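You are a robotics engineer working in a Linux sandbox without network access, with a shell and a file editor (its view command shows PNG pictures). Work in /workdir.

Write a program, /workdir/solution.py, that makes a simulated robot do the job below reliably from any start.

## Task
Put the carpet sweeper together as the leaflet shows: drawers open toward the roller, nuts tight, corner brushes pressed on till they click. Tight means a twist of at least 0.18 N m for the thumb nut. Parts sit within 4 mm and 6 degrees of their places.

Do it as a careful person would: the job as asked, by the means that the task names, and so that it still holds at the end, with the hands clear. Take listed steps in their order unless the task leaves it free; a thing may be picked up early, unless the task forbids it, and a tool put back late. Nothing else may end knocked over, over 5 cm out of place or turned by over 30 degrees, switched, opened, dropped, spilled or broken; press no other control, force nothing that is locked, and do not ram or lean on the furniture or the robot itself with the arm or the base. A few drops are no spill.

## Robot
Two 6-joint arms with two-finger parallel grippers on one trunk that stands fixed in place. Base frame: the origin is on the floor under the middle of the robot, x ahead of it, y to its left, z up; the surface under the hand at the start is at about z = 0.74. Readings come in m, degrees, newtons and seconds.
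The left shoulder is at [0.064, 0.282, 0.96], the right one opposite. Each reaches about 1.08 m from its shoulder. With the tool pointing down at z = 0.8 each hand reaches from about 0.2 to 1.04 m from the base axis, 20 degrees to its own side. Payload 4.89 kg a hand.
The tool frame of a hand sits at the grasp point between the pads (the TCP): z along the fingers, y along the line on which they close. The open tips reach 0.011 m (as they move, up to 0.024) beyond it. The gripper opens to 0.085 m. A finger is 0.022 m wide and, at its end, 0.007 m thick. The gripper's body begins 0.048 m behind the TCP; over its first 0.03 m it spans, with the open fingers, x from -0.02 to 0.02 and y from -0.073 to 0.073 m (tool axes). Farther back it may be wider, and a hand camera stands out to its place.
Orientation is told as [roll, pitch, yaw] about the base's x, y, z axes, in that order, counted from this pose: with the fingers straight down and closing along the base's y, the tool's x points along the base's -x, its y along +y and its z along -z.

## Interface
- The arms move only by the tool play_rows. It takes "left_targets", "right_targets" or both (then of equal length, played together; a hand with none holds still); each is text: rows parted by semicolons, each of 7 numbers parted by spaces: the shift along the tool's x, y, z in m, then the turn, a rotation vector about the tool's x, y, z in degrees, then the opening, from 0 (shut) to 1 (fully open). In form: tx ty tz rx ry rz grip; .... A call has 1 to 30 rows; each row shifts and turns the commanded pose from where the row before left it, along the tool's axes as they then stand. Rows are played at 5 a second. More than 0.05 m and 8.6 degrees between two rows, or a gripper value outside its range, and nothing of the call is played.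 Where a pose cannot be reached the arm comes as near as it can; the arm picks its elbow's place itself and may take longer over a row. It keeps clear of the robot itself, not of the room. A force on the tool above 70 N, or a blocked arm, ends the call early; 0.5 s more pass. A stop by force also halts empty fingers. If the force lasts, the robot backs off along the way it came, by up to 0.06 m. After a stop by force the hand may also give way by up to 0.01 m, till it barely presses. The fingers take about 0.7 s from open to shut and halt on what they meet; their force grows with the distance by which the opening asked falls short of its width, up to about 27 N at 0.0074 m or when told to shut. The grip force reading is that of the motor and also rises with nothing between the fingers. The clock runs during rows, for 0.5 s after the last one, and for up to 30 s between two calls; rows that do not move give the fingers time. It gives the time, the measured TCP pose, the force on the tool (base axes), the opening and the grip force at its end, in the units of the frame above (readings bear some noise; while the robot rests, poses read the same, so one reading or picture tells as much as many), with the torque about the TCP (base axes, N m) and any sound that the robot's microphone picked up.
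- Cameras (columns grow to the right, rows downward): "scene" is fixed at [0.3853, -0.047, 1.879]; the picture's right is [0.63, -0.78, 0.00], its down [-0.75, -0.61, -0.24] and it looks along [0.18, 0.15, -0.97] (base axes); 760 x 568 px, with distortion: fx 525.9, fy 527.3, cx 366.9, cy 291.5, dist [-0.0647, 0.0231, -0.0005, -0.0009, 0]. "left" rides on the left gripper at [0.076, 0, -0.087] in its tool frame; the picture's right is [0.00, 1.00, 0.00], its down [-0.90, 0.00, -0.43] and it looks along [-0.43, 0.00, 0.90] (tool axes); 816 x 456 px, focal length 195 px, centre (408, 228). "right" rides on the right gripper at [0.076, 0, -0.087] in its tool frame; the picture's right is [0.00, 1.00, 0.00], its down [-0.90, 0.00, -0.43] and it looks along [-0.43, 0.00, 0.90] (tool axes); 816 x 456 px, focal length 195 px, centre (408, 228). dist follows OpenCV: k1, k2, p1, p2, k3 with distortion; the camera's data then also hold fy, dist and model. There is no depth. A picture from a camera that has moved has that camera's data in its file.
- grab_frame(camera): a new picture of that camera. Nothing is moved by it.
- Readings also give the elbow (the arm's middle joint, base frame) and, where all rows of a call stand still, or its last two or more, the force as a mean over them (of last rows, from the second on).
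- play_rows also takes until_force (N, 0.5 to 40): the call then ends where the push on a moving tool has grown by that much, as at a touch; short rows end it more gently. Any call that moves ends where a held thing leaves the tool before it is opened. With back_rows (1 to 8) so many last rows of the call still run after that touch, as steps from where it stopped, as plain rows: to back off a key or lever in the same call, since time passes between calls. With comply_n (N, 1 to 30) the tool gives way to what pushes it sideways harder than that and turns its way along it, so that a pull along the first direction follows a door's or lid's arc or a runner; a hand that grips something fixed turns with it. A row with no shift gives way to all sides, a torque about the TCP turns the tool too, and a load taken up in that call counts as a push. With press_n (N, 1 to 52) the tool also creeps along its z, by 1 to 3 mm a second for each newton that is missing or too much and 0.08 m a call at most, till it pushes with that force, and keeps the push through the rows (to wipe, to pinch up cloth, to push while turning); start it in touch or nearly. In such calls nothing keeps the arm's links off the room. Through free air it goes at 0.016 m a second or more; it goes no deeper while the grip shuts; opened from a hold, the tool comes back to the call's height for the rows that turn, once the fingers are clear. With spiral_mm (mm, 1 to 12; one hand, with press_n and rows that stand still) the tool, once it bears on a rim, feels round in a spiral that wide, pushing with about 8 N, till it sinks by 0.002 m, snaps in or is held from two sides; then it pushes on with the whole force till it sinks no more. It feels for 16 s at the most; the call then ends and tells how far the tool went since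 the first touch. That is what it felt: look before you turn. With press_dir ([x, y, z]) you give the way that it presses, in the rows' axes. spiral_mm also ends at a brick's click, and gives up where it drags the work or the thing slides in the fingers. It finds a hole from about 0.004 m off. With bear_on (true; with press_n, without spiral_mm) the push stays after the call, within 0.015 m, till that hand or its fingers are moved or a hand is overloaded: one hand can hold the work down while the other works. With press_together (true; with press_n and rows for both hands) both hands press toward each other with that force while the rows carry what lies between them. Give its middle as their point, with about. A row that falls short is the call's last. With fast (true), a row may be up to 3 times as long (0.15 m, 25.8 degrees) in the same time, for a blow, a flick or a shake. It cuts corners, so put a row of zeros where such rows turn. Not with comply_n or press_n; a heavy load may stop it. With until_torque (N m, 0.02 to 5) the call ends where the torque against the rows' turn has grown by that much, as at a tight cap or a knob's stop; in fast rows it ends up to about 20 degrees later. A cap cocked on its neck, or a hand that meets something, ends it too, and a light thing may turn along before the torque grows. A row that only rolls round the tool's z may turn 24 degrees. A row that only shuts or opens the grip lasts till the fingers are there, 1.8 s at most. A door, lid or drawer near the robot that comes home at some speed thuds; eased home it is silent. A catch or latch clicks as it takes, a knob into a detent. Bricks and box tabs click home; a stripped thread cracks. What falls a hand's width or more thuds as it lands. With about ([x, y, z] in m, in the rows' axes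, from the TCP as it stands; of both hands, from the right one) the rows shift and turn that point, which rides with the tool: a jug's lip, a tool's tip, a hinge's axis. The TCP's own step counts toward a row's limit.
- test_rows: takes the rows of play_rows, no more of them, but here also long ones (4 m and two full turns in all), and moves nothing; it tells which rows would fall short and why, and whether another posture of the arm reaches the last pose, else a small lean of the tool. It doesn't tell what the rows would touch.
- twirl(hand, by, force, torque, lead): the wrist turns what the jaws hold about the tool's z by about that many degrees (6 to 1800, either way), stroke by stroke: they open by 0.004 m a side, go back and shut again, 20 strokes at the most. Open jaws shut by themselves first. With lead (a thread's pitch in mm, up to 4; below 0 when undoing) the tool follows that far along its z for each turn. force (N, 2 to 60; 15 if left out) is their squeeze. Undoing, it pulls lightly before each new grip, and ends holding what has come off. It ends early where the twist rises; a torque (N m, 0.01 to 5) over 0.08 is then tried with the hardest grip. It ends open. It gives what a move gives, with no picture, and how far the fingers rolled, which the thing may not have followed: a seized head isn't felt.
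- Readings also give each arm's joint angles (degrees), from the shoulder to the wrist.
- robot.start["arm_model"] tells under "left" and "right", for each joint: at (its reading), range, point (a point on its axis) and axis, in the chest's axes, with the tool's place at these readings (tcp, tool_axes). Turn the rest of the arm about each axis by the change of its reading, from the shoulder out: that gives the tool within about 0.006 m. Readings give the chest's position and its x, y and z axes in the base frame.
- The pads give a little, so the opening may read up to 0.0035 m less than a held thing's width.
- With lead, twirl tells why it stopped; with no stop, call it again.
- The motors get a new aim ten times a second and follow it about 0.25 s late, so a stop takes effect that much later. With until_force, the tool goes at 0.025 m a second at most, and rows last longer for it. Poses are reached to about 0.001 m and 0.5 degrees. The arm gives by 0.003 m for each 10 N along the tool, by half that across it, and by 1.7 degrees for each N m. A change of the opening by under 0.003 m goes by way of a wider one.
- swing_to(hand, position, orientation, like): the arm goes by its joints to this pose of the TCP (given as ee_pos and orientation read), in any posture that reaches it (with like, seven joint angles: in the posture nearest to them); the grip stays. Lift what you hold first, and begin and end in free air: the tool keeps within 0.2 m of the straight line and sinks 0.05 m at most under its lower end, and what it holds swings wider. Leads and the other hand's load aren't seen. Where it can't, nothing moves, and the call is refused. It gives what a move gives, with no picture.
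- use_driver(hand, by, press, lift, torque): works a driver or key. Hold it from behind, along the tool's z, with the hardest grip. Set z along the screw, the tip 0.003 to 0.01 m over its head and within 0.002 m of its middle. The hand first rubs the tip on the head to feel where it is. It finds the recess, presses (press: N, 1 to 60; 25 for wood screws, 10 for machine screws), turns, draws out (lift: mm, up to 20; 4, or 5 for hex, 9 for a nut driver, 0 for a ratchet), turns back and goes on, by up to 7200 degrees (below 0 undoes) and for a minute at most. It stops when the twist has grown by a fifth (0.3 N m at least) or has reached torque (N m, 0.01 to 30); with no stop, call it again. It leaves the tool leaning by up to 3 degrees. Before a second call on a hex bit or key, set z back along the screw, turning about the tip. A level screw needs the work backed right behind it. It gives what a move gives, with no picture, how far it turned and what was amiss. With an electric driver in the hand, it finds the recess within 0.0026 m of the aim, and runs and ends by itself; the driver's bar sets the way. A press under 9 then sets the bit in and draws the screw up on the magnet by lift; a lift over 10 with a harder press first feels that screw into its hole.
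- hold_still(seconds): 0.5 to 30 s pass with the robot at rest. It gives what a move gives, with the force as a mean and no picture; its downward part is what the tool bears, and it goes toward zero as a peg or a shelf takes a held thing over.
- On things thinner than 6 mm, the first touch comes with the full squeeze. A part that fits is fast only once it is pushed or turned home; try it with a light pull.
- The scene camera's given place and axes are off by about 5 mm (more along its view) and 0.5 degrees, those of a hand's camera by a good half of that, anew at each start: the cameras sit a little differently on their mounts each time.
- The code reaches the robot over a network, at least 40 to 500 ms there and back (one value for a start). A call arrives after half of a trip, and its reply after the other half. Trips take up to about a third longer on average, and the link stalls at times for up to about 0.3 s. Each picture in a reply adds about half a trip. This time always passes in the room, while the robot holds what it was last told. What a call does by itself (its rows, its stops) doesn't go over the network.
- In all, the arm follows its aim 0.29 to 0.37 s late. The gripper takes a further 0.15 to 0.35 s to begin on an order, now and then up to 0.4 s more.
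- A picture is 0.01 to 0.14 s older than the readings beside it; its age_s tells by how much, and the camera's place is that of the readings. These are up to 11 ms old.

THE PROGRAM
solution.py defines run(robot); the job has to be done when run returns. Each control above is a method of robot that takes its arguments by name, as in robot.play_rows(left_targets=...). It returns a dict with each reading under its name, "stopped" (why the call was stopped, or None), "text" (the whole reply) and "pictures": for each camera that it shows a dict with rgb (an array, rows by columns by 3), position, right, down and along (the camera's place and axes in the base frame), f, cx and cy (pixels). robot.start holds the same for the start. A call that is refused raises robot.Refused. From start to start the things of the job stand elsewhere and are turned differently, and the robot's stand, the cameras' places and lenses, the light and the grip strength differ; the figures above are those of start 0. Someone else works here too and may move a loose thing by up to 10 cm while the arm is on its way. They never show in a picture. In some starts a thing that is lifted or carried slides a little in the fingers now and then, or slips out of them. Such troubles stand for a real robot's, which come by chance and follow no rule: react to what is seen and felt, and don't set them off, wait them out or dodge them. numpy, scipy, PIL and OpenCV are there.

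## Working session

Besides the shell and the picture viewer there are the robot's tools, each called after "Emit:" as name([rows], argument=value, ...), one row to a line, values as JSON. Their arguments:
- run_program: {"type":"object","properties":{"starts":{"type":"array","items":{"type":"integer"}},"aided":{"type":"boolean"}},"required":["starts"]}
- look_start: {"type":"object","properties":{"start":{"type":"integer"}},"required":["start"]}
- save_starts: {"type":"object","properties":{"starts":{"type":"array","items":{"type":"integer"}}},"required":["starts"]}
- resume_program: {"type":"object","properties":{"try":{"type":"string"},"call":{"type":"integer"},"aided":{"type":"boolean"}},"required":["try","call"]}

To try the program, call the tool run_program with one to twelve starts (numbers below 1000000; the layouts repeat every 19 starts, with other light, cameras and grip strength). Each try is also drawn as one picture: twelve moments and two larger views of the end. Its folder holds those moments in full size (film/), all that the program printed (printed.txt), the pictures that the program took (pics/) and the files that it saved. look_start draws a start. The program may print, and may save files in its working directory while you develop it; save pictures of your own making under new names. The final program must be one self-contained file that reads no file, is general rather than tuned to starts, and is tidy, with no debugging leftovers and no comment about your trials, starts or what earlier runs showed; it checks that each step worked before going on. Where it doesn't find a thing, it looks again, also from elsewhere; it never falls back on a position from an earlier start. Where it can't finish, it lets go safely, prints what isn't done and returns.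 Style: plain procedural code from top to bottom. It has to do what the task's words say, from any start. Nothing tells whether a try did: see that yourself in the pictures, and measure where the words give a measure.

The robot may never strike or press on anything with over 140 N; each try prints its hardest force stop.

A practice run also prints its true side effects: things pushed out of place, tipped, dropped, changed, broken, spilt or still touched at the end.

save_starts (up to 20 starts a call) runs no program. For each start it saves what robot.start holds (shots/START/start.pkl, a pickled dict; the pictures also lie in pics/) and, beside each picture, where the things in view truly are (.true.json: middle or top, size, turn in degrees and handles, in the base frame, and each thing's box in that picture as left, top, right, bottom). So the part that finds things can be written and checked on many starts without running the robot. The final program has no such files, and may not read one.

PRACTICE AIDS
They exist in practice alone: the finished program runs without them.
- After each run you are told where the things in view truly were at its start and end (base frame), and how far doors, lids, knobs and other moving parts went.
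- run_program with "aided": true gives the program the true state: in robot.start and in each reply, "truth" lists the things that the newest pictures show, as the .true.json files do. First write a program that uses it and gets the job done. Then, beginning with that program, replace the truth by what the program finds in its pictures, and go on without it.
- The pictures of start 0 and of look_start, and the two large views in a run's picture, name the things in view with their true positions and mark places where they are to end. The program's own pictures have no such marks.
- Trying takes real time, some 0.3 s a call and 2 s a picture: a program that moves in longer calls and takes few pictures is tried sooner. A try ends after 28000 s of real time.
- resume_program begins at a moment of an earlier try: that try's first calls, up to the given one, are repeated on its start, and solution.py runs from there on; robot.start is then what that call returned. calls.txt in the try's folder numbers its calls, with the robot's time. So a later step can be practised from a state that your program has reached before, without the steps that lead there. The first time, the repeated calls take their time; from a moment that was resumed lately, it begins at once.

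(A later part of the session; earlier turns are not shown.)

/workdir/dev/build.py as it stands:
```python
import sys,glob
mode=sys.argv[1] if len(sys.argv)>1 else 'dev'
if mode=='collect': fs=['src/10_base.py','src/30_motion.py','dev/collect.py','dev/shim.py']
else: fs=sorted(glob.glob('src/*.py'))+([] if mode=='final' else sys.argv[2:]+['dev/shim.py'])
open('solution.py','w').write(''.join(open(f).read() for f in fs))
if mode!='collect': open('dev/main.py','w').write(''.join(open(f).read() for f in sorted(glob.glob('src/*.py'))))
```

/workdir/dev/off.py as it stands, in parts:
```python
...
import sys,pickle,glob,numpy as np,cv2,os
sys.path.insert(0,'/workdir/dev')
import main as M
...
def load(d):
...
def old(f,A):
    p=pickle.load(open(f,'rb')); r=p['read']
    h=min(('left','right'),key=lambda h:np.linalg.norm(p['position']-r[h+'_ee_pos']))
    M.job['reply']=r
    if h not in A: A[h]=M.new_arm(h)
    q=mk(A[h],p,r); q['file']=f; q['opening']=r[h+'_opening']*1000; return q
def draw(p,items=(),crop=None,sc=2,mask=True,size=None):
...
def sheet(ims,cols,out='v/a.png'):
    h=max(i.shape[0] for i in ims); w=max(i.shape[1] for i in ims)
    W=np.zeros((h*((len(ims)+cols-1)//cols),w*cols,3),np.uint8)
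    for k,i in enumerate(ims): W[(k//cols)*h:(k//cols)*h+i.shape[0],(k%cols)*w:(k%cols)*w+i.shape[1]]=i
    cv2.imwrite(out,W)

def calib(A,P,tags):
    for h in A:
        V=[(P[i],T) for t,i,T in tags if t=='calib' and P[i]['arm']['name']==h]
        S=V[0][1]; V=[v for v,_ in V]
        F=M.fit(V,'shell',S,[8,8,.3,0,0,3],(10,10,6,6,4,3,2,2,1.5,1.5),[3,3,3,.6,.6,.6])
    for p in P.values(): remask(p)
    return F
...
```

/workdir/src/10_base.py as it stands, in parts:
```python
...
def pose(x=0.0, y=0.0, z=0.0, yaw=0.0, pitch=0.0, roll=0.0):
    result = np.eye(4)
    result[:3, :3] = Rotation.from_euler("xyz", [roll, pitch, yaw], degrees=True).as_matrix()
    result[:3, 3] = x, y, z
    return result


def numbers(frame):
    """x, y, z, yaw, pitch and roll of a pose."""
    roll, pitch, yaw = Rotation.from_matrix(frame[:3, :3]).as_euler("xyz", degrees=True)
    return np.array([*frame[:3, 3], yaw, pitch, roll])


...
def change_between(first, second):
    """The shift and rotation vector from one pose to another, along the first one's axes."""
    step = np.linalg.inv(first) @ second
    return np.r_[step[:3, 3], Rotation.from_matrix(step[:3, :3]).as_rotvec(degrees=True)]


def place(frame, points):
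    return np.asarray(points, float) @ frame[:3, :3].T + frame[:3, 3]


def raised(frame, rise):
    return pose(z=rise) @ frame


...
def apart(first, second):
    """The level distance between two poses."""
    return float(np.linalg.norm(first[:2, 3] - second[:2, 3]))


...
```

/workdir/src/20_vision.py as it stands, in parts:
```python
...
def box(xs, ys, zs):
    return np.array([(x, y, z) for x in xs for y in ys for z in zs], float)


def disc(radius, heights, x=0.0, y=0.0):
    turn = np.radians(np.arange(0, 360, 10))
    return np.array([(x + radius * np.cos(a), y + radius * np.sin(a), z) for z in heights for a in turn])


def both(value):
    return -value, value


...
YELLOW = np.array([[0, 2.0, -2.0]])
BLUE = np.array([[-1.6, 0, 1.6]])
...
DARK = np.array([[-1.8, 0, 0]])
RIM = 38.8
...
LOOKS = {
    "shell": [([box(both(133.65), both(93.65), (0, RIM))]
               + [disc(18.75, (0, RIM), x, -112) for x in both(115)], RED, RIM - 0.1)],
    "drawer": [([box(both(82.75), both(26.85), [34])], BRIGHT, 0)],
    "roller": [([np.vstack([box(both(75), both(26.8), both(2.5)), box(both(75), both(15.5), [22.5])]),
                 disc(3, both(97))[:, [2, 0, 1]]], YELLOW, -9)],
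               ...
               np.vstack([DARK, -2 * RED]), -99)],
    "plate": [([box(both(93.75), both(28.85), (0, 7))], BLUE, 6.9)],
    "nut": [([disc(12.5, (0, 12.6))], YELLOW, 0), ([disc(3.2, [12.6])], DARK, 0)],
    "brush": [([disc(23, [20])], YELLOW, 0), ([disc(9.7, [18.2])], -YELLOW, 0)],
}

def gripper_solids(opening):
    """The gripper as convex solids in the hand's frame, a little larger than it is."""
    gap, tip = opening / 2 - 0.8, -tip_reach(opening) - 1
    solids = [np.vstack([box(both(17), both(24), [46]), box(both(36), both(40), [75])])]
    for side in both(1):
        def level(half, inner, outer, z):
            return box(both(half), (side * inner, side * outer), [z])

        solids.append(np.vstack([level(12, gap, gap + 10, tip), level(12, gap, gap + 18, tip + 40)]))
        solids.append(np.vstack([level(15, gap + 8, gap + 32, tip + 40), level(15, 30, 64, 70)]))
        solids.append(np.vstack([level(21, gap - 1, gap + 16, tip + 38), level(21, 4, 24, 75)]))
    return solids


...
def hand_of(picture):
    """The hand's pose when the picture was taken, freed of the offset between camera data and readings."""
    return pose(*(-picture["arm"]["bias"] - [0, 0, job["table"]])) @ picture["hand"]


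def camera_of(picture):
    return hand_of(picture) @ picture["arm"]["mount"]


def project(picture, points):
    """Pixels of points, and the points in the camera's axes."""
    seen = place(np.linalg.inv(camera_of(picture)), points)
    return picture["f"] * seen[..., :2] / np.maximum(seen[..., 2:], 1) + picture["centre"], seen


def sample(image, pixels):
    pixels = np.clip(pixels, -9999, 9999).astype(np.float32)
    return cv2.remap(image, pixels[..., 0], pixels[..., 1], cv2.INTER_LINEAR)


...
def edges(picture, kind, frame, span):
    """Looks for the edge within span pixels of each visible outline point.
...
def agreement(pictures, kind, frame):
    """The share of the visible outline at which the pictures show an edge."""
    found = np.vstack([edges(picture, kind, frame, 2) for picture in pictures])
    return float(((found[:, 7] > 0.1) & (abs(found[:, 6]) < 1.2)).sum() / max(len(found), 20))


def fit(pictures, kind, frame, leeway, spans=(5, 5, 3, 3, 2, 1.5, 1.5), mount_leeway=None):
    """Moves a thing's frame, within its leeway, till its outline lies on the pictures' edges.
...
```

View /workdir/v/a.png

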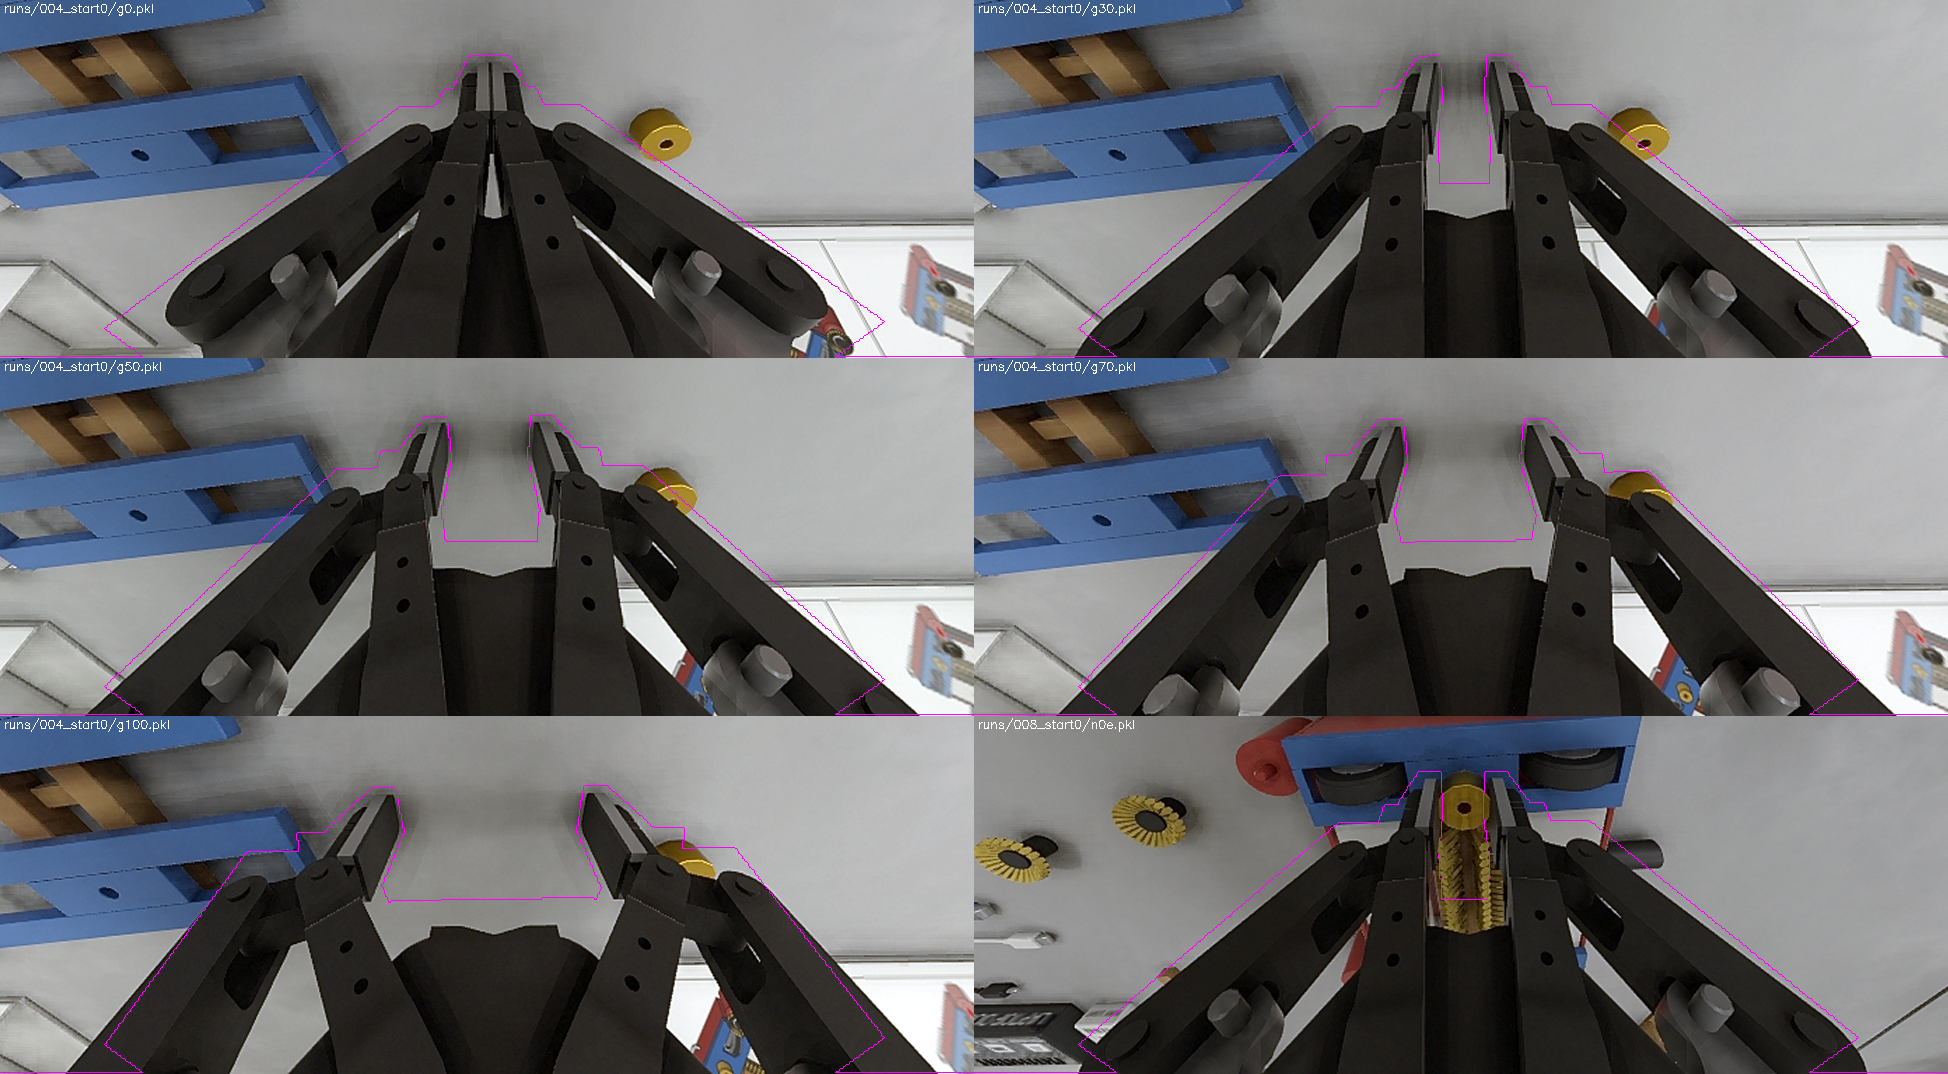

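```bash
cd /workdir && sed -i 's/level(15, gap + 8, gap + 32, tip + 40), level(15, 30, 64, 70)/level(13, gap + 8, gap + 32, tip + 42), level(15, 30, 73, 82)/; s/box(both(17), both(24), \[46\])/box(both(17), both(24), [51])/' src/20_vision.py && python3 dev/build.py && cat > /tmp/t.py <<'E'
import sys; sys.path.insert(0,'/workdir/dev')
from off import *
Z={'drawer':0,'roller':24.5,'wheel':33.5,'plate':10,'nut':0,'brush':0}
ims={}
for k in (1,4,9,10):
    A,P,tags,log=load(f'runs/011_start{k}'); calib(A,P,tags)
    for t,i,T in tags:
        if t in Z:
            T=M.raised(T,Z[t]); V=[P[i]]+[P[j] for u,j,U in tags if u=='side' and t=='drawer' and np.allclose(U,T)]
            rnd=t in('nut','brush')
            F=M.fit(V[:1],t,T,[8,8,0,0,0,0 if rnd else 4]); G=M.fit(V,t,F,[8,8,10,0,0,0 if rnd else 4])
            print(k,t,M.change_between(T,F)[[0,1,5]],round(M.agreement(V[:1],t,F),2),'freeZ',M.change_between(F,G)[:3],'str',np.percentile(M.edges(V[0],t,F,2)[:,7],[10,50]))
            if t in('nut','brush','wheel'): ims.setdefault(t,[]).append(draw(V[0],[(t,F)],sc=4,size=(70,70)))
sheet(ims['nut'][:7]+ims['brush'][:7]+ims['wheel'][:7],7)
E
python3 /tmp/t.py
```

```text
1 plate [0.34 0.52 0.52] 1.0 freeZ [-0.04 -0.    0.67] str [0.65 0.72]
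1 plate [-0.34  0.63  0.54] 1.0 freeZ [-0.   -0.    0.06] str [0.6  0.68]
1 nut [0.15 0.9  0.  ] 0.94 freeZ [ 2.77  0.04 -6.82] str [0.59 0.72]
1 nut [-0.12  0.81 -0.  ] 0.94 freeZ [ 3.18  0.04 -7.83] str [0.53 0.62]
1 brush [-0.28  0.66 -0.  ] 1.0 freeZ [ 1.79 -0.1  -4.8 ] str [0.49 0.54]
1 brush [-0.1   0.06 -0.  ] 1.0 freeZ [ 1.55 -0.   -4.06] str [0.45 0.52]
1 drawer [0.56 0.27 0.61] 1.0 freeZ [-0.07 -0.14  0.94] str [1.42 1.89]
1 drawer [ 0.85 -0.79  0.6 ] 1.0 freeZ [0.01 0.14 1.06] str [1.33 1.94]
1 roller [0.25 0.8  0.58] 0.73 freeZ [-0.13  0.   -1.52] str [0.01 0.37]
1 wheel [ 0.21 -0.26  0.69] 0.93 freeZ [ 0.01 -0.    0.03] str [0.13 0.59]
1 wheel [-0.15 -1.1   0.86] 0.9 freeZ [ 0.07 -0.01  0.21] str [0.11 0.47]
4 plate [ 0.13 -0.76 -0.37] 1.0 freeZ [ 0.05  0.   -0.5 ] str [0.59 0.65]
4 plate [-0.49 -0.16 -0.35] 1.0 freeZ [ 0.09 -0.   -0.44] str [0.6  0.69]
4 nut [ 0.42  0.11 -0.  ] 0.86 freeZ [ 3.09 -0.03 -7.32] str [0.55 0.66]
4 nut [-0.2  -1.17  0.  ] 0.9 freeZ [ 2.69 -0.01 -6.46] str [0.52 0.64]
4 brush [-0.42 -0.28 -0.  ] 1.0 freeZ [ 1.87  0.03 -5.21] str [0.49 0.53]
4 brush [-0.74 -0.49 -0.  ] 1.0 freeZ [ 1.51  0.01 -4.33] str [0.43 0.49]
4 drawer [-0.2   0.56 -0.3 ] 1.0 freeZ [-0.02 -0.36  0.7 ] str [1.53 1.86]
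4 drawer [-0.13  0.92 -0.12] 1.0 freeZ [ 0.04 -0.57  0.9 ] str [1.71 2.09]
4 roller [-0.29  0.1  -0.61] 0.75 freeZ [ 0.11  0.01 -0.71] str [0.   0.39]
4 wheel [-0.    0.38 -0.38] 0.93 freeZ [0.4  0.   0.97] str [0.26 0.73]
4 wheel [-0.3   0.25 -0.53] 0.93 freeZ [ 0.42 -0.03  1.12] str [0.19 0.59]
9 plate [ 0.61 -0.26 -0.5 ] 1.0 freeZ [ 0.03 -0.   -0.27] str [0.52 0.58]
9 plate [-0.03  0.35 -0.5 ] 1.0 freeZ [ 0.    0.   -0.19] str [0.52 0.61]
9 nut [-0.31  0.61 -0.  ] 0.93 freeZ [ 1.37  0.05 -3.44] str [0.48 0.76]
9 nut [-0.03 -0.12  0.  ] 0.95 freeZ [ 0.8   0.01 -2.04] str [0.49 0.73]
9 brush [-0.99  0.87 -0.  ] 0.99 freeZ [ 0.25  0.01 -0.72] str [0.36 0.49]
9 brush [-0.91 -0.54 -0.  ] 0.99 freeZ [ 0.68  0.03 -2.09] str [0.39 0.53]
9 drawer [-0.84 -0.55 -0.7 ] 1.0 freeZ [0.06 0.06 0.42] str [1.77 2.13]
9 drawer [-0.19 -0.09 -0.49] 1.0 freeZ [-0.26  0.4   0.51] str [1.12 2.19]
9 roller [-0.04 -0.2  -0.27] 0.68 freeZ [ 0.16  0.03 -1.  ] str [0.   0.37]
9 wheel [0.27 0.43 0.1 ] 0.9 freeZ [0.16 0.01 0.64] str [0.11 0.63]
9 wheel [-0.06 -0.08  0.36] 0.98 freeZ [ 0.48 -0.01  1.14] str [0.16 0.6 ]
10 plate [ 0.84 -0.85  0.79] 1.0 freeZ [-0.01 -0.   -0.07] str [0.46 0.56]
10 plate [ 0.65 -0.82  0.76] 1.0 freeZ [-0.02 -0.   -0.21] str [0.48 0.55]
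10 nut [ 0.31  0.56 -0.  ] 0.9 freeZ [ 3.36  0.08 -8.1 ] str [0.53 0.66]
10 nut [ 0.14  0.87 -0.  ] 0.94 freeZ [ 3.33 -0.   -8.79] str [0.48 0.56]
10 brush [-0.44  0.74  0.  ] 1.0 freeZ [ 1.57 -0.09 -4.23] str [0.4  0.48]
10 brush [-0.27  0.53 -0.  ] 1.0 freeZ [ 1.95  0.02 -5.29] str [0.45 0.49]
10 drawer [0.82 0.73 0.37] 1.0 freeZ [-0.22 -0.25  1.2 ] str [1.23 1.97]
10 drawer [-0.75 -0.03  0.38] 1.0 freeZ [-0.11 -0.29  1.35] str [1.4  1.75]
10 roller [-0.02  0.85 -0.15] 0.71 freeZ [ 0.17  0.05 -1.12] str [0.   0.33]
10 wheel [ 0.99 -0.05  0.1 ] 0.87 freeZ [ 0.13 -0.    0.34] str [0.11 0.54]
```

View /workdir/v/a.png

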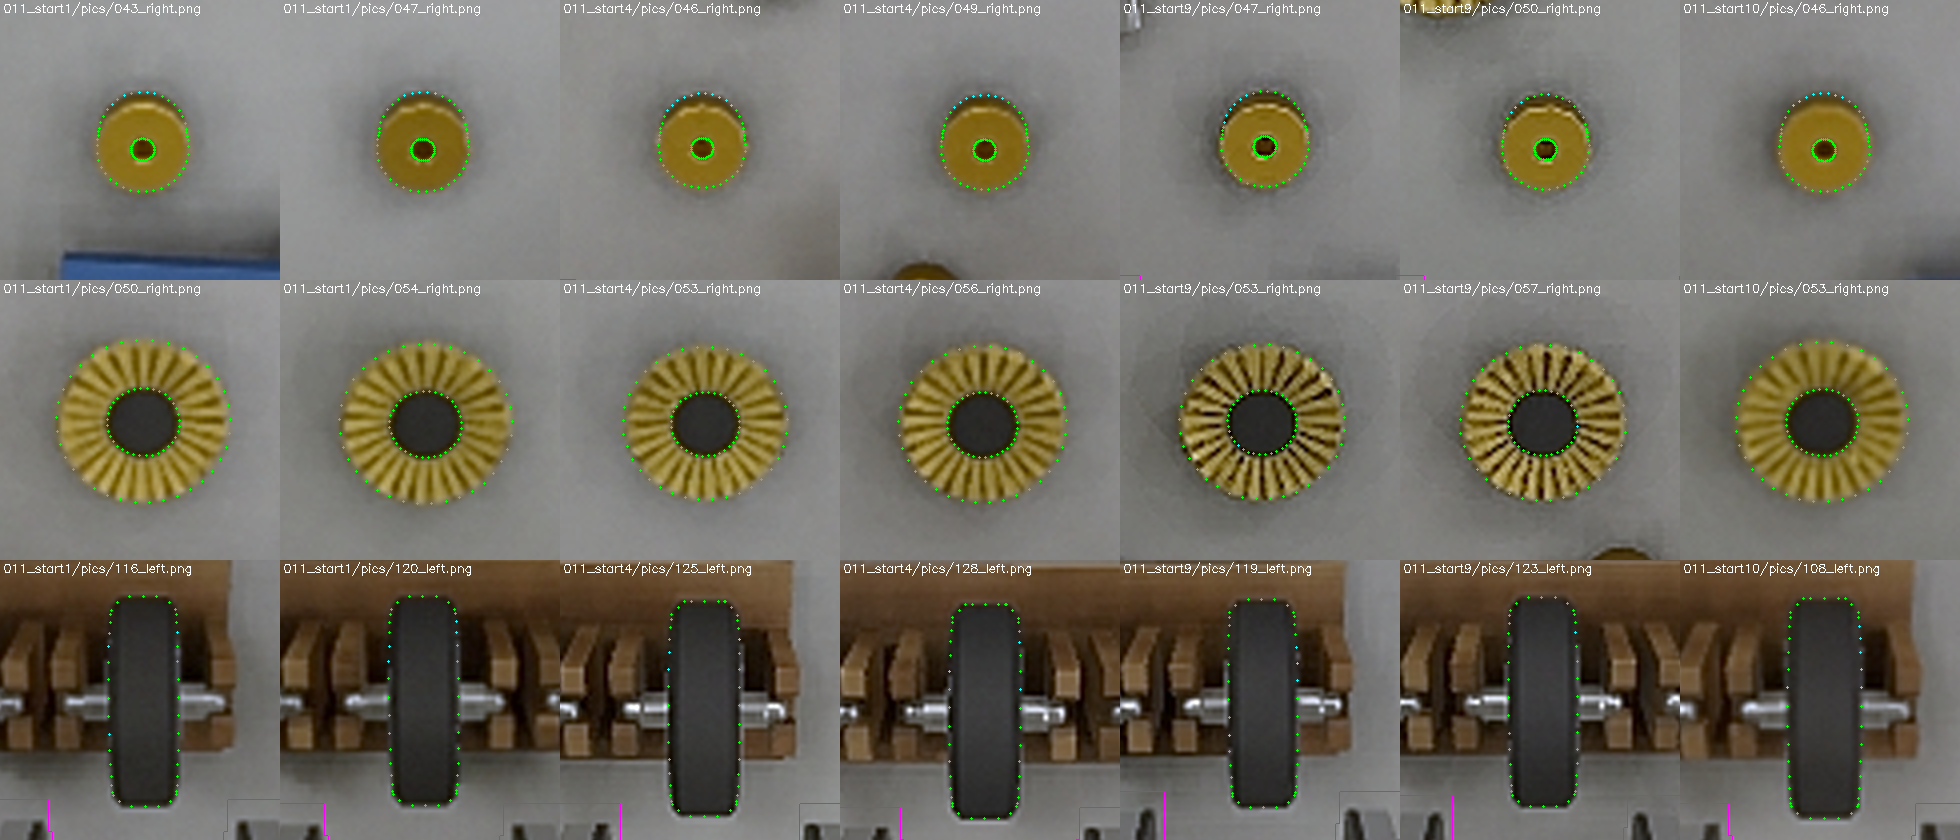

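```bash
cd /workdir && python3 - <<'E'
s=open('src/20_vision.py').read()
s=s.replace('both(26.85), [34])','both(26.85), [34.9])')
s=s.replace('[([disc(12.5, (0, 12.6))], YELLOW, 0), ([disc(3.2, [12.6])], DARK, 0)]','[([disc(12.2, [13])], YELLOW, 0), ([disc(3.2, [13])], DARK, 0)]')
s=s.replace('disc(23, [20])','disc(22.5, [20])').replace('disc(9.7, [18.2])','disc(9.5, [18.5])')
open('src/20_vision.py','w').write(s)
E
python3 dev/build.py && ls runs/00[5-9]_start0/*.pkl runs/010_start0/*.pkl | sed 's/runs.//; s/_start0//' | tr '\n' ' '; cat > /tmp/t.py <<'E'
import sys; sys.path.insert(0,'/workdir/dev')
from off import *
A,S=pickle.load(open('dev/cal0.pkl','rb'))
Z={'drawer':0,'roller':24.5,'wheel':34,'plate':10,'nut':0,'brush':0}
ims=[]
for run,pre,t,dx in (('007','dA','drawer',0),('006','ro','roller',0),('007','w0','wheel',0),('007','w3','wheel',0),('007','p0','plate',45),('007','p1','plate',45),('008','n0','nut',0),('009','c0','brush',0),('010','c0','brush',0),('010','c1','brush',0)):
    def L(s):
        f=f'runs/{run}_start0/{pre}{s}.pkl'
        if t=='roller' and s in 'efg': f=f.replace('006','007')
        return old(f,A) if os.path.exists(f) else None
    p=L('c')
    if p is None: print('no',run,pre); continue
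    H=M.hand_of(p); n=M.numbers(H)
    F=max((M.fit([p],t,M.pose(n[0],n[1],Z[t],n[3])@M.pose(x=s*dx),[5,2,0,0,0,0 if t in('nut','brush') else 2]) for s in(1,-1)),key=lambda F:M.agreement([p],t,F))
    G=np.linalg.inv(H)@F; print(pre,t,'grasp',M.numbers(G),round(M.agreement([p],t,F),2))
    for s in 'cde':
        q=L(s)
        if q is None: continue
        F0=M.hand_of(q)@G; F=M.fit([q],t,F0,[4,.5,4,0,0 if t=='wheel' else 10,0 if t in('nut','brush') else .5])
        print('    ',s,M.change_between(F0,F),round(M.agreement([q],t,F),2),len(M.edges(q,t,F,2)),end='')
        it=[(t,F)]
        if s=='e':
            S2=M.fit([q],'shell',S,[3,3,0,0,0,2]); print(' shell',M.change_between(S,S2)[[0,1,5]],round(M.agreement([q],'shell',S2),2),end=''); it.append(('shell',S2))
            ims.append(draw(q,it,sc=1.5,crop=(190,0,630,340),mask=False))
        print()
sheet(ims,3)
E
python3 /tmp/t.py
```

```text
005/dAa.pkl 005/dAb.pkl 005/dAc.pkl 005/dAd.pkl 005/dAe.pkl 005/dAf.pkl 005/dAg.pkl 005/dBa.pkl 005/dBb.pkl 005/dBc.pkl 005/dBd.pkl 005/dBe.pkl 005/dBf.pkl 005/dBg.pkl 005/ro_side.pkl 005/roa.pkl 005/rob.pkl 005/roc.pkl 005/rod.pkl 006/dAa.pkl 006/dAb.pkl 006/dAc.pkl 006/dAd.pkl 006/dBa.pkl 006/dBb.pkl 006/dBc.pkl 006/dBd.pkl 006/dBe.pkl 006/dBf.pkl 006/dBg.pkl 006/rob.pkl 006/roc.pkl 006/rod.pkl 007/dAa.pkl 007/dAb.pkl 007/dAc.pkl 007/dAd.pkl 007/dAe.pkl 007/dAf.pkl 007/dAg.pkl 007/p0a.pkl 007/p0b.pkl 007/p0c.pkl 007/p0d.pkl 007/p0e.pkl 007/p0f.pkl 007/p0g.pkl 007/p1a.pkl 007/p1b.pkl 007/p1c.pkl 007/p1d.pkl 007/p1e.pkl 007/p1f.pkl 007/p1g.pkl 007/roe.pkl 007/rof.pkl 007/rog.pkl 007/w0a.pkl 007/w0b.pkl 007/w0c.pkl 007/w0d.pkl 007/w0e.pkl 007/w0f.pkl 007/w0g.pkl 007/w1a.pkl 007/w1b.pkl 007/w1c.pkl 007/w1d.pkl 007/w1e.pkl 007/w1f.pkl 007/w1g.pkl 007/w2a.pkl 007/w2b.pkl 007/w2c.pkl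 007/w2d.pkl 007/w2e.pkl 007/w2f.pkl 007/w2g.pkl 007/w3a.pkl 007/w3b.pkl 007/w3c.pkl 007/w3d.pkl 007/w3e.pkl 007/w3f.pkl 007/w3g.pkl 008/n0a.pkl 008/n0b.pkl 008/n0c.pkl 008/n0d.pkl 008/n0e.pkl 008/n0f.pkl 008/n0g.pkl 008/n0t0.pkl 008/n0t1.pkl 008/n0t2.pkl 008/n0t3.pkl 009/c0a.pkl 009/c0b.pkl 009/c0c.pkl 009/c0d.pkl 009/c0e.pkl 009/c0f.pkl 009/c0g.pkl 009/c0p10.pkl 009/c0p15.pkl 009/c0p20.pkl 009/c0p25.pkl 009/c0p30.pkl 009/n0z.pkl 010/c0a.pkl 010/c0e.pkl 010/c0f.pkl 010/c0g.pkl 010/c0h.pkl 010/c1a.pkl 010/c1e.pkl 010/c1f.pkl 010/c1g.pkl 010/c1h.pkl dA drawer grasp [ -1.09  -0.04 -60.31  -0.08  -0.16  -0.05] 1.0
     c [ 0.12 -0.   -0.06  0.   -0.25 -0.  ] 1.0 80
     d [ 0.14 -0.08 -0.3   0.   -0.26  0.02] 0.95 80
     e [-0.03  0.12 -0.02 -0.   -0.02 -0.  ] 1.0 80 shell [ 0.06  0.4  -0.05] 0.78
ro roller grasp [  1.32   0.32 -28.62  -0.21  -0.21   0.4 ] 0.74
     c [-0.02  0.01  0.5   0.   -0.46  0.  ] 0.74 94
     d [-0.09 -0.02  0.16  0.   -0.42  0.  ] 0.74 94
     e [ 0.24  0.04  1.58 -0.    0.25  0.02] 0.75 93 shell [ 0.07  0.28 -0.  ] 1.0
w0 wheel grasp [ -1.63   0.18 -31.63   0.59   0.52   0.07] 0.73
     c [ 0.57 -0.09 -0.88 -0.    0.    0.01] 0.77 22
     d [ 0.39  0.07 -0.68 -0.    0.   -0.05] 0.95 22
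     e [-1.25  0.05 -1.48  0.    0.   -0.03] 0.64 22 shell [ 0.03  0.42 -0.06] 0.95
w3 wheel grasp [ -0.12   0.19 -32.08  -0.01  -0.43   0.06] 0.7
     c [ 0.35 -0.03 -0.64 -0.    0.    0.01] 0.7 20
     d [ 0.28  0.01 -0.5  -0.    0.   -0.01] 1.0 20
     e [ 0.01 -0.03  0.2  -0.    0.    0.01] 0.9 20 shell [ 0.21  0.16 -0.01] 0.68
p0 plate grasp [ 45.05   0.48 -19.12   0.05  -0.14   0.16] 1.0
     c [ 0.    0.01 -0.56  0.   -0.35  0.01] 1.0 58
     d [-0.   -0.18 -1.8  -0.    0.77 -0.13] 1.0 59
     e [-0.   -0.1  -1.4  -0.   -0.23 -0.07] 0.98 61 shell [-0.64 -0.   -0.25] 0.26
p1 plate grasp [ 44.9    0.65 -20.6    0.25   0.27   0.26] 1.0
     c [ 0.    0.01 -0.8   0.   -0.24  0.02] 1.0 62
     d [-0.   -0.37 -2.41 -0.    0.5  -0.14] 0.97 64
     e [ 0.   -0.03 -1.47 -0.   -0.32 -0.11] 1.0 62 shell [ 0.24  0.   -0.23] 0.02
n0 nut grasp [ -0.2    0.49 -25.61   0.    -0.2   -0.28] 1.0
     c [-0.22  0.01  0.6  -0.   -1.21  0.  ] 1.0 54
     d [-0.27 -0.    0.61 -0.   -0.9  -0.  ] 0.89 54
     e [-0.11 -0.01  0.38 -0.   -1.11  0.  ] 1.0 54 shell [-0.29  0.49  0.13] 0.53
c0 brush grasp [ -1.09   0.3  -32.89  -0.     0.23  -0.18] 0.76
     c [-1.27 -0.06  2.49  0.   -0.65  0.  ] 0.93 58
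     d [-1.34 -0.02  2.51  0.   -0.55 -0.  ] 0.93 58
     e [-0.61 -0.01  2.13  0.   -2.25 -0.  ] 0.72 58 shell [ 1.14 -2.88 -1.28] 0.39
no 010 c0
no 010 c1
```

View /workdir/v/a.png

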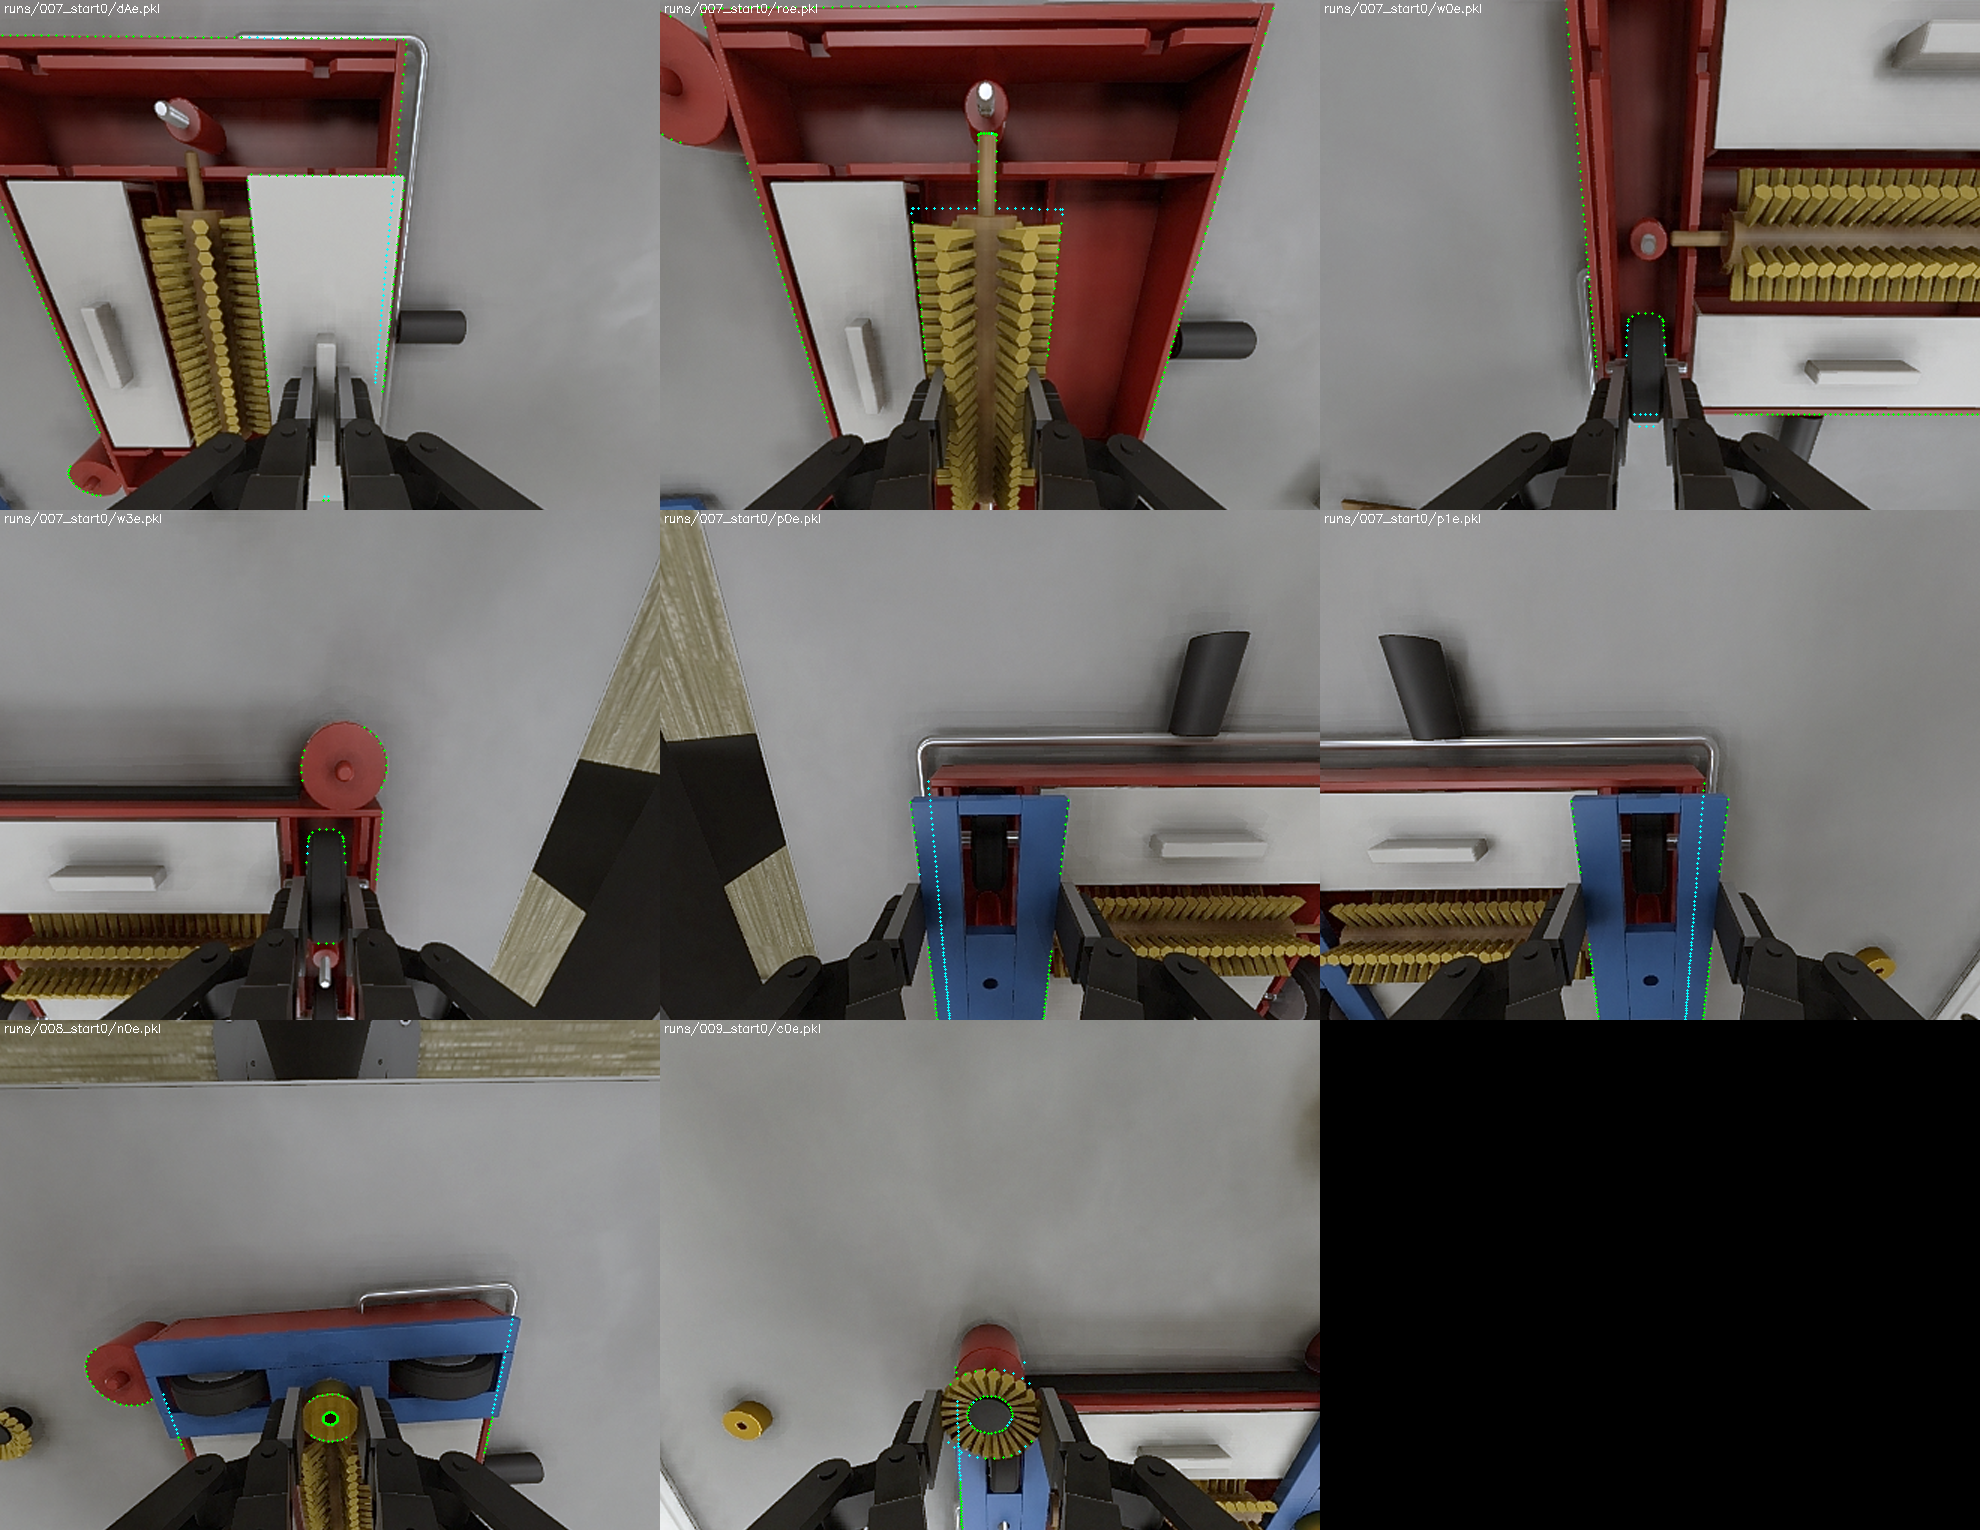

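```bash
cd /workdir && python3 - <<'E'
s=open('src/20_vision.py').read()
s=s.replace('''box(both(75), both(26.8), both(2.5)), box(both(75), both(15.5), [22.5])''','''box(both(71.5), both(26.6), both(2)), box(both(71.5), both(15.5), [22.5])''')
s=s.replace('''    "plate": [([box(both(93.75), both(28.85), (0, 7))], BLUE, 6.9)],''','''    "plate": [([box(both(93.75), both(28.85), (0, 7))], BLUE, 6.9),
              ([box((31.4 * side, 88.5 * side), both(11.65), [7]) for side in both(1)] + [disc(3.8, [7])], -BLUE, 0)],''')
s+='''

# ---------------------------------------------------------------- searching the table

CELL = 3.0


def table_grid(centre, radius, z):
    """Points CELL apart, at one height, on the part of the working area that lies near the centre."""
    xs = np.arange(max(220, centre[0] - radius), min(1080, centre[0] + radius), CELL)
    ys = np.arange(max(-700, centre[1] - radius), min(700, centre[1] + radius), CELL)
    return np.dstack([*np.meshgrid(xs, ys), np.full((len(ys), len(xs)), z)])


def seen_from_above(picture, grid):
    """The picture laid out on a grid, and how well it shows each cell, from 0 to 1."""
    pixels, seen = project(picture, grid)
    steepness = (camera_of(picture)[2, 3] - grid[..., 2]) / np.linalg.norm(seen, axis=2)
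    free = cv2.erode(sample(picture["free"], pixels) * (seen[..., 2] > 20), np.ones((5, 5), np.uint8))
    return sample(picture["image"], pixels), (free * np.clip(4 * (steepness - 0.55), 0, 1)).astype(np.float32)


def slopes_of(values):
    smooth = cv2.GaussianBlur(values.astype(np.float32), (0, 0), 0.9)
    return np.stack([cv2.Sobel(smooth, -1, 1, 0, scale=0.125), cv2.Sobel(smooth, -1, 0, 1, scale=0.125)])


def footprint(solids, frame, size):
    """The solids seen from above on a square of 2 size + 1 cells."""
    fine = np.zeros((4 * (2 * size + 1),) * 2, np.uint8)
    for solid in solids:
        corners = 4 * (place(frame, solid)[:, :2] / CELL + size) + 1.5
        cv2.fillConvexPoly(fine, cv2.convexHull(np.round(corners).astype(np.int32)), 255)
    return cv2.resize(fine, None, fx=0.25, fy=0.25, interpolation=cv2.INTER_AREA) / np.float32(255)


def likely_places(pictures, kind, z, centre, radius, count):
    """The poses at height z where edges seen from above best follow the thing's footprint."""
    corners = np.vstack(LOOKS[kind][0][0])
    size = int(np.linalg.norm(corners[:, :2], axis=1).max() / CELL) + 4
    grid = table_grid(centre, radius + size * CELL, z + EDGE_HEIGHTS[kind])
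    views = [seen_from_above(picture, grid) for picture in pictures]
    fields = []
    for _, colours, _ in LOOKS[kind]:
        slopes = [slopes_of(image @ colours[0]) for image, _ in views]
        total = sum(weight * slope / np.sqrt((slope ** 2).sum(0) + 0.06 ** 2) for slope, (_, weight) in zip(slopes, views))
        fields.append(total / np.maximum(sum(weight for _, weight in views), 0.7))
    yaws = np.arange(0, REPEATS[kind], 4)
    scores = []
    for yaw in yaws:
        patterns = [slopes_of(footprint(solids, pose(yaw=yaw), size)) for solids, _, _ in LOOKS[kind]]
        match = sum(cv2.filter2D(field[axis], -1, pattern[axis], borderType=cv2.BORDER_CONSTANT)
                    for field, pattern in zip(fields, patterns) for axis in (0, 1))
        scores.append(match / sum(np.linalg.norm(pattern, axis=0).sum() for pattern in patterns))
    best, turn = np.max(scores, 0), np.argmax(scores, 0)
    best[np.linalg.norm(grid[..., :2] - centre[:2], axis=2) > radius] = 0
    places = []
    while len(places) < count and best.max() > 0.2:
        cell = np.unravel_index(best.argmax(), best.shape)
        places.append(pose(*grid[cell][:2], z, yaws[turn[cell]]))
        best[np.linalg.norm(grid - grid[cell], axis=2) < 20] = 0
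    return places
'''
s=s.replace('''

def gripper_solids''','''
# The height of each thing's clearest edges, and the turn after which it looks the same.
EDGE_HEIGHTS = {"shell": RIM, "drawer": 35, "roller": 3, "wheel": 4, "plate": 7, "nut": 11, "brush": 19}
REPEATS = {"shell": 360, "drawer": 180, "roller": 180, "wheel": 180, "plate": 180, "nut": 1, "brush": 1}


def gripper_solids''',1).replace('}\n\n# The height','}\n# The height')
open('src/20_vision.py','w').write(s)
E
python3 dev/build.py && cat > /tmp/t.py <<'E'
import sys; sys.path.insert(0,'/workdir/dev')
from off import *
import time
Z={'shell':0,'drawer':0,'roller':24,'wheel':34,'plate':10,'nut':0,'brush':0}
N={'shell':'sweeper shell','drawer':'dust drawer','roller':'brush roller','wheel':'sweeper wheel','plate':'axle plate','nut':'thumb nut','brush':'corner brush'}
import json
for k in (1,4,9,10):
    A,P,tags,log=load(f'runs/011_start{k}'); calib(A,P,tags)
    TR=[t for f in glob.glob(f'shots/{k}/pics/*.true.json') for t in json.load(open(f))['things']]
    V=[P[i] for t,i,T in tags if t=='survey']; V=[V[0],V[1],V[4],V[5]]
    for t in Z:
        t0=time.time(); C=M.likely_places(V,t,Z[t],np.array([650,0]),2000,7 if t=='wheel' else 4); s=''
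        for F in C:
            W=[v for v in V if M.apart(M.camera_of(v),F)<330] or V
            F=M.fit(W,t,F,[8,8,0,0,0,0 if t in('nut','brush') else 4],(4,3,2,1.5))
            d=min([np.linalg.norm(1000*np.array(u['centre'][:2])-F[:2,3]) for u in TR if u['name']==N[t]])
            s+=f" [{d:.0f} {M.agreement(W,t,F):.2f}]"
        print(k,t,s,round(time.time()-t0,1))
E
python3 /tmp/t.py
```

```text
1 shell  [10 1.00] [66 0.35] [45 0.42] [35 0.43] 3.3
1 drawer  [2 1.00] [0 0.92] [23 0.66] [75 0.52] 1.1
1 roller  [2 0.83] [19 0.52] [26 0.48] [37 0.20] 1.3
1 wheel  [771 0.50] [100 0.46] [941 0.31] [188 0.46] [420 0.22] [383 0.10] [754 0.25] 1.5
1 plate  [2 1.00] [2 1.00] [14 0.50] [21 0.50] 2.0
1 nut  [1 1.00] [1 0.85] [267 0.24] [158 0.40] 0.3
1 brush  [1 1.00] [2 0.90] [533 0.35] [430 0.43] 0.3
4 shell  [12 1.00] [26 0.53] [68 0.47] [47 0.56] 2.5
4 drawer  [1 1.00] [1 1.00] [876 0.54] [896 0.39] 1.1
4 roller  [1 0.78] [20 0.53] [23 0.48] [45 0.27] 1.9
4 wheel  [794 0.42] [97 0.53] [266 0.26] [249 0.41] [667 0.26] [175 0.50] [801 0.09] 1.5
4 plate  [1 1.00] [1 1.00] [24 0.46] [19 0.58] 2.2
4 nut  [1 0.89] [1 0.92] [420 0.22] [238 0.30] 0.3
4 brush  [1 1.00] [1 0.72] [262 0.31] [152 0.38] 0.3
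9 shell  [12 1.00] [46 0.67] [70 0.39] [21 0.36] 3.2
9 drawer  [1 1.00] [902 0.62] [920 0.64] [3 0.77] 1.1
9 roller  [1 0.80] [23 0.35] [25 0.42] [42 0.35] 1.2
9 wheel  [283 0.19] [800 0.40] [261 0.11] [247 0.15] [234 0.13] [252 0.46] [803 0.18] 1.4
9 plate  [1 1.00] [1 0.99] [20 0.45] [22 0.45] 2.2
9 nut  [2 0.98] [1 0.99] [110 0.45] [186 0.36] 0.5
9 brush  [1 0.93] [2 0.97] [624 0.36] [521 0.48] 0.5
10 shell  [13 1.00] [49 0.42] [64 0.35] [29 0.42] 2.8
10 drawer  [1 1.00] [2 1.00] [137 0.77] [124 0.74] 1.3
10 roller  [2 0.82] [25 0.41] [18 0.33] [47 0.23] 1.5
10 wheel  [402 0.35] [297 0.20] [363 0.23] [383 0.18] [368 0.30] [351 0.22] [306 0.18] 1.9
10 plate  [3 1.00] [3 1.00] [14 0.52] [24 0.43] 2.5
10 nut  [3 0.88] [1 0.88] [233 0.38] [256 0.38] 0.4
10 brush  [3 0.85] [1 0.84] [273 0.46] [189 0.38] 0.5
```

```bash
cd /workdir && cat > /tmp/t.py <<'E'
import sys; sys.path.insert(0,'/workdir/dev')
from off import *
ims=[]
for k in (1,4,9,10):
    A,P,tags,log=load(f'runs/011_start{k}'); calib(A,P,tags)
    V=[P[i] for t,i,T in tags if t=='survey']; V=[V[4],V[5]]
    ims+=[draw(v,sc=1.2) for v in V]
sheet(ims,2)
E
python3 /tmp/t.py
```

```text
(no output)
```

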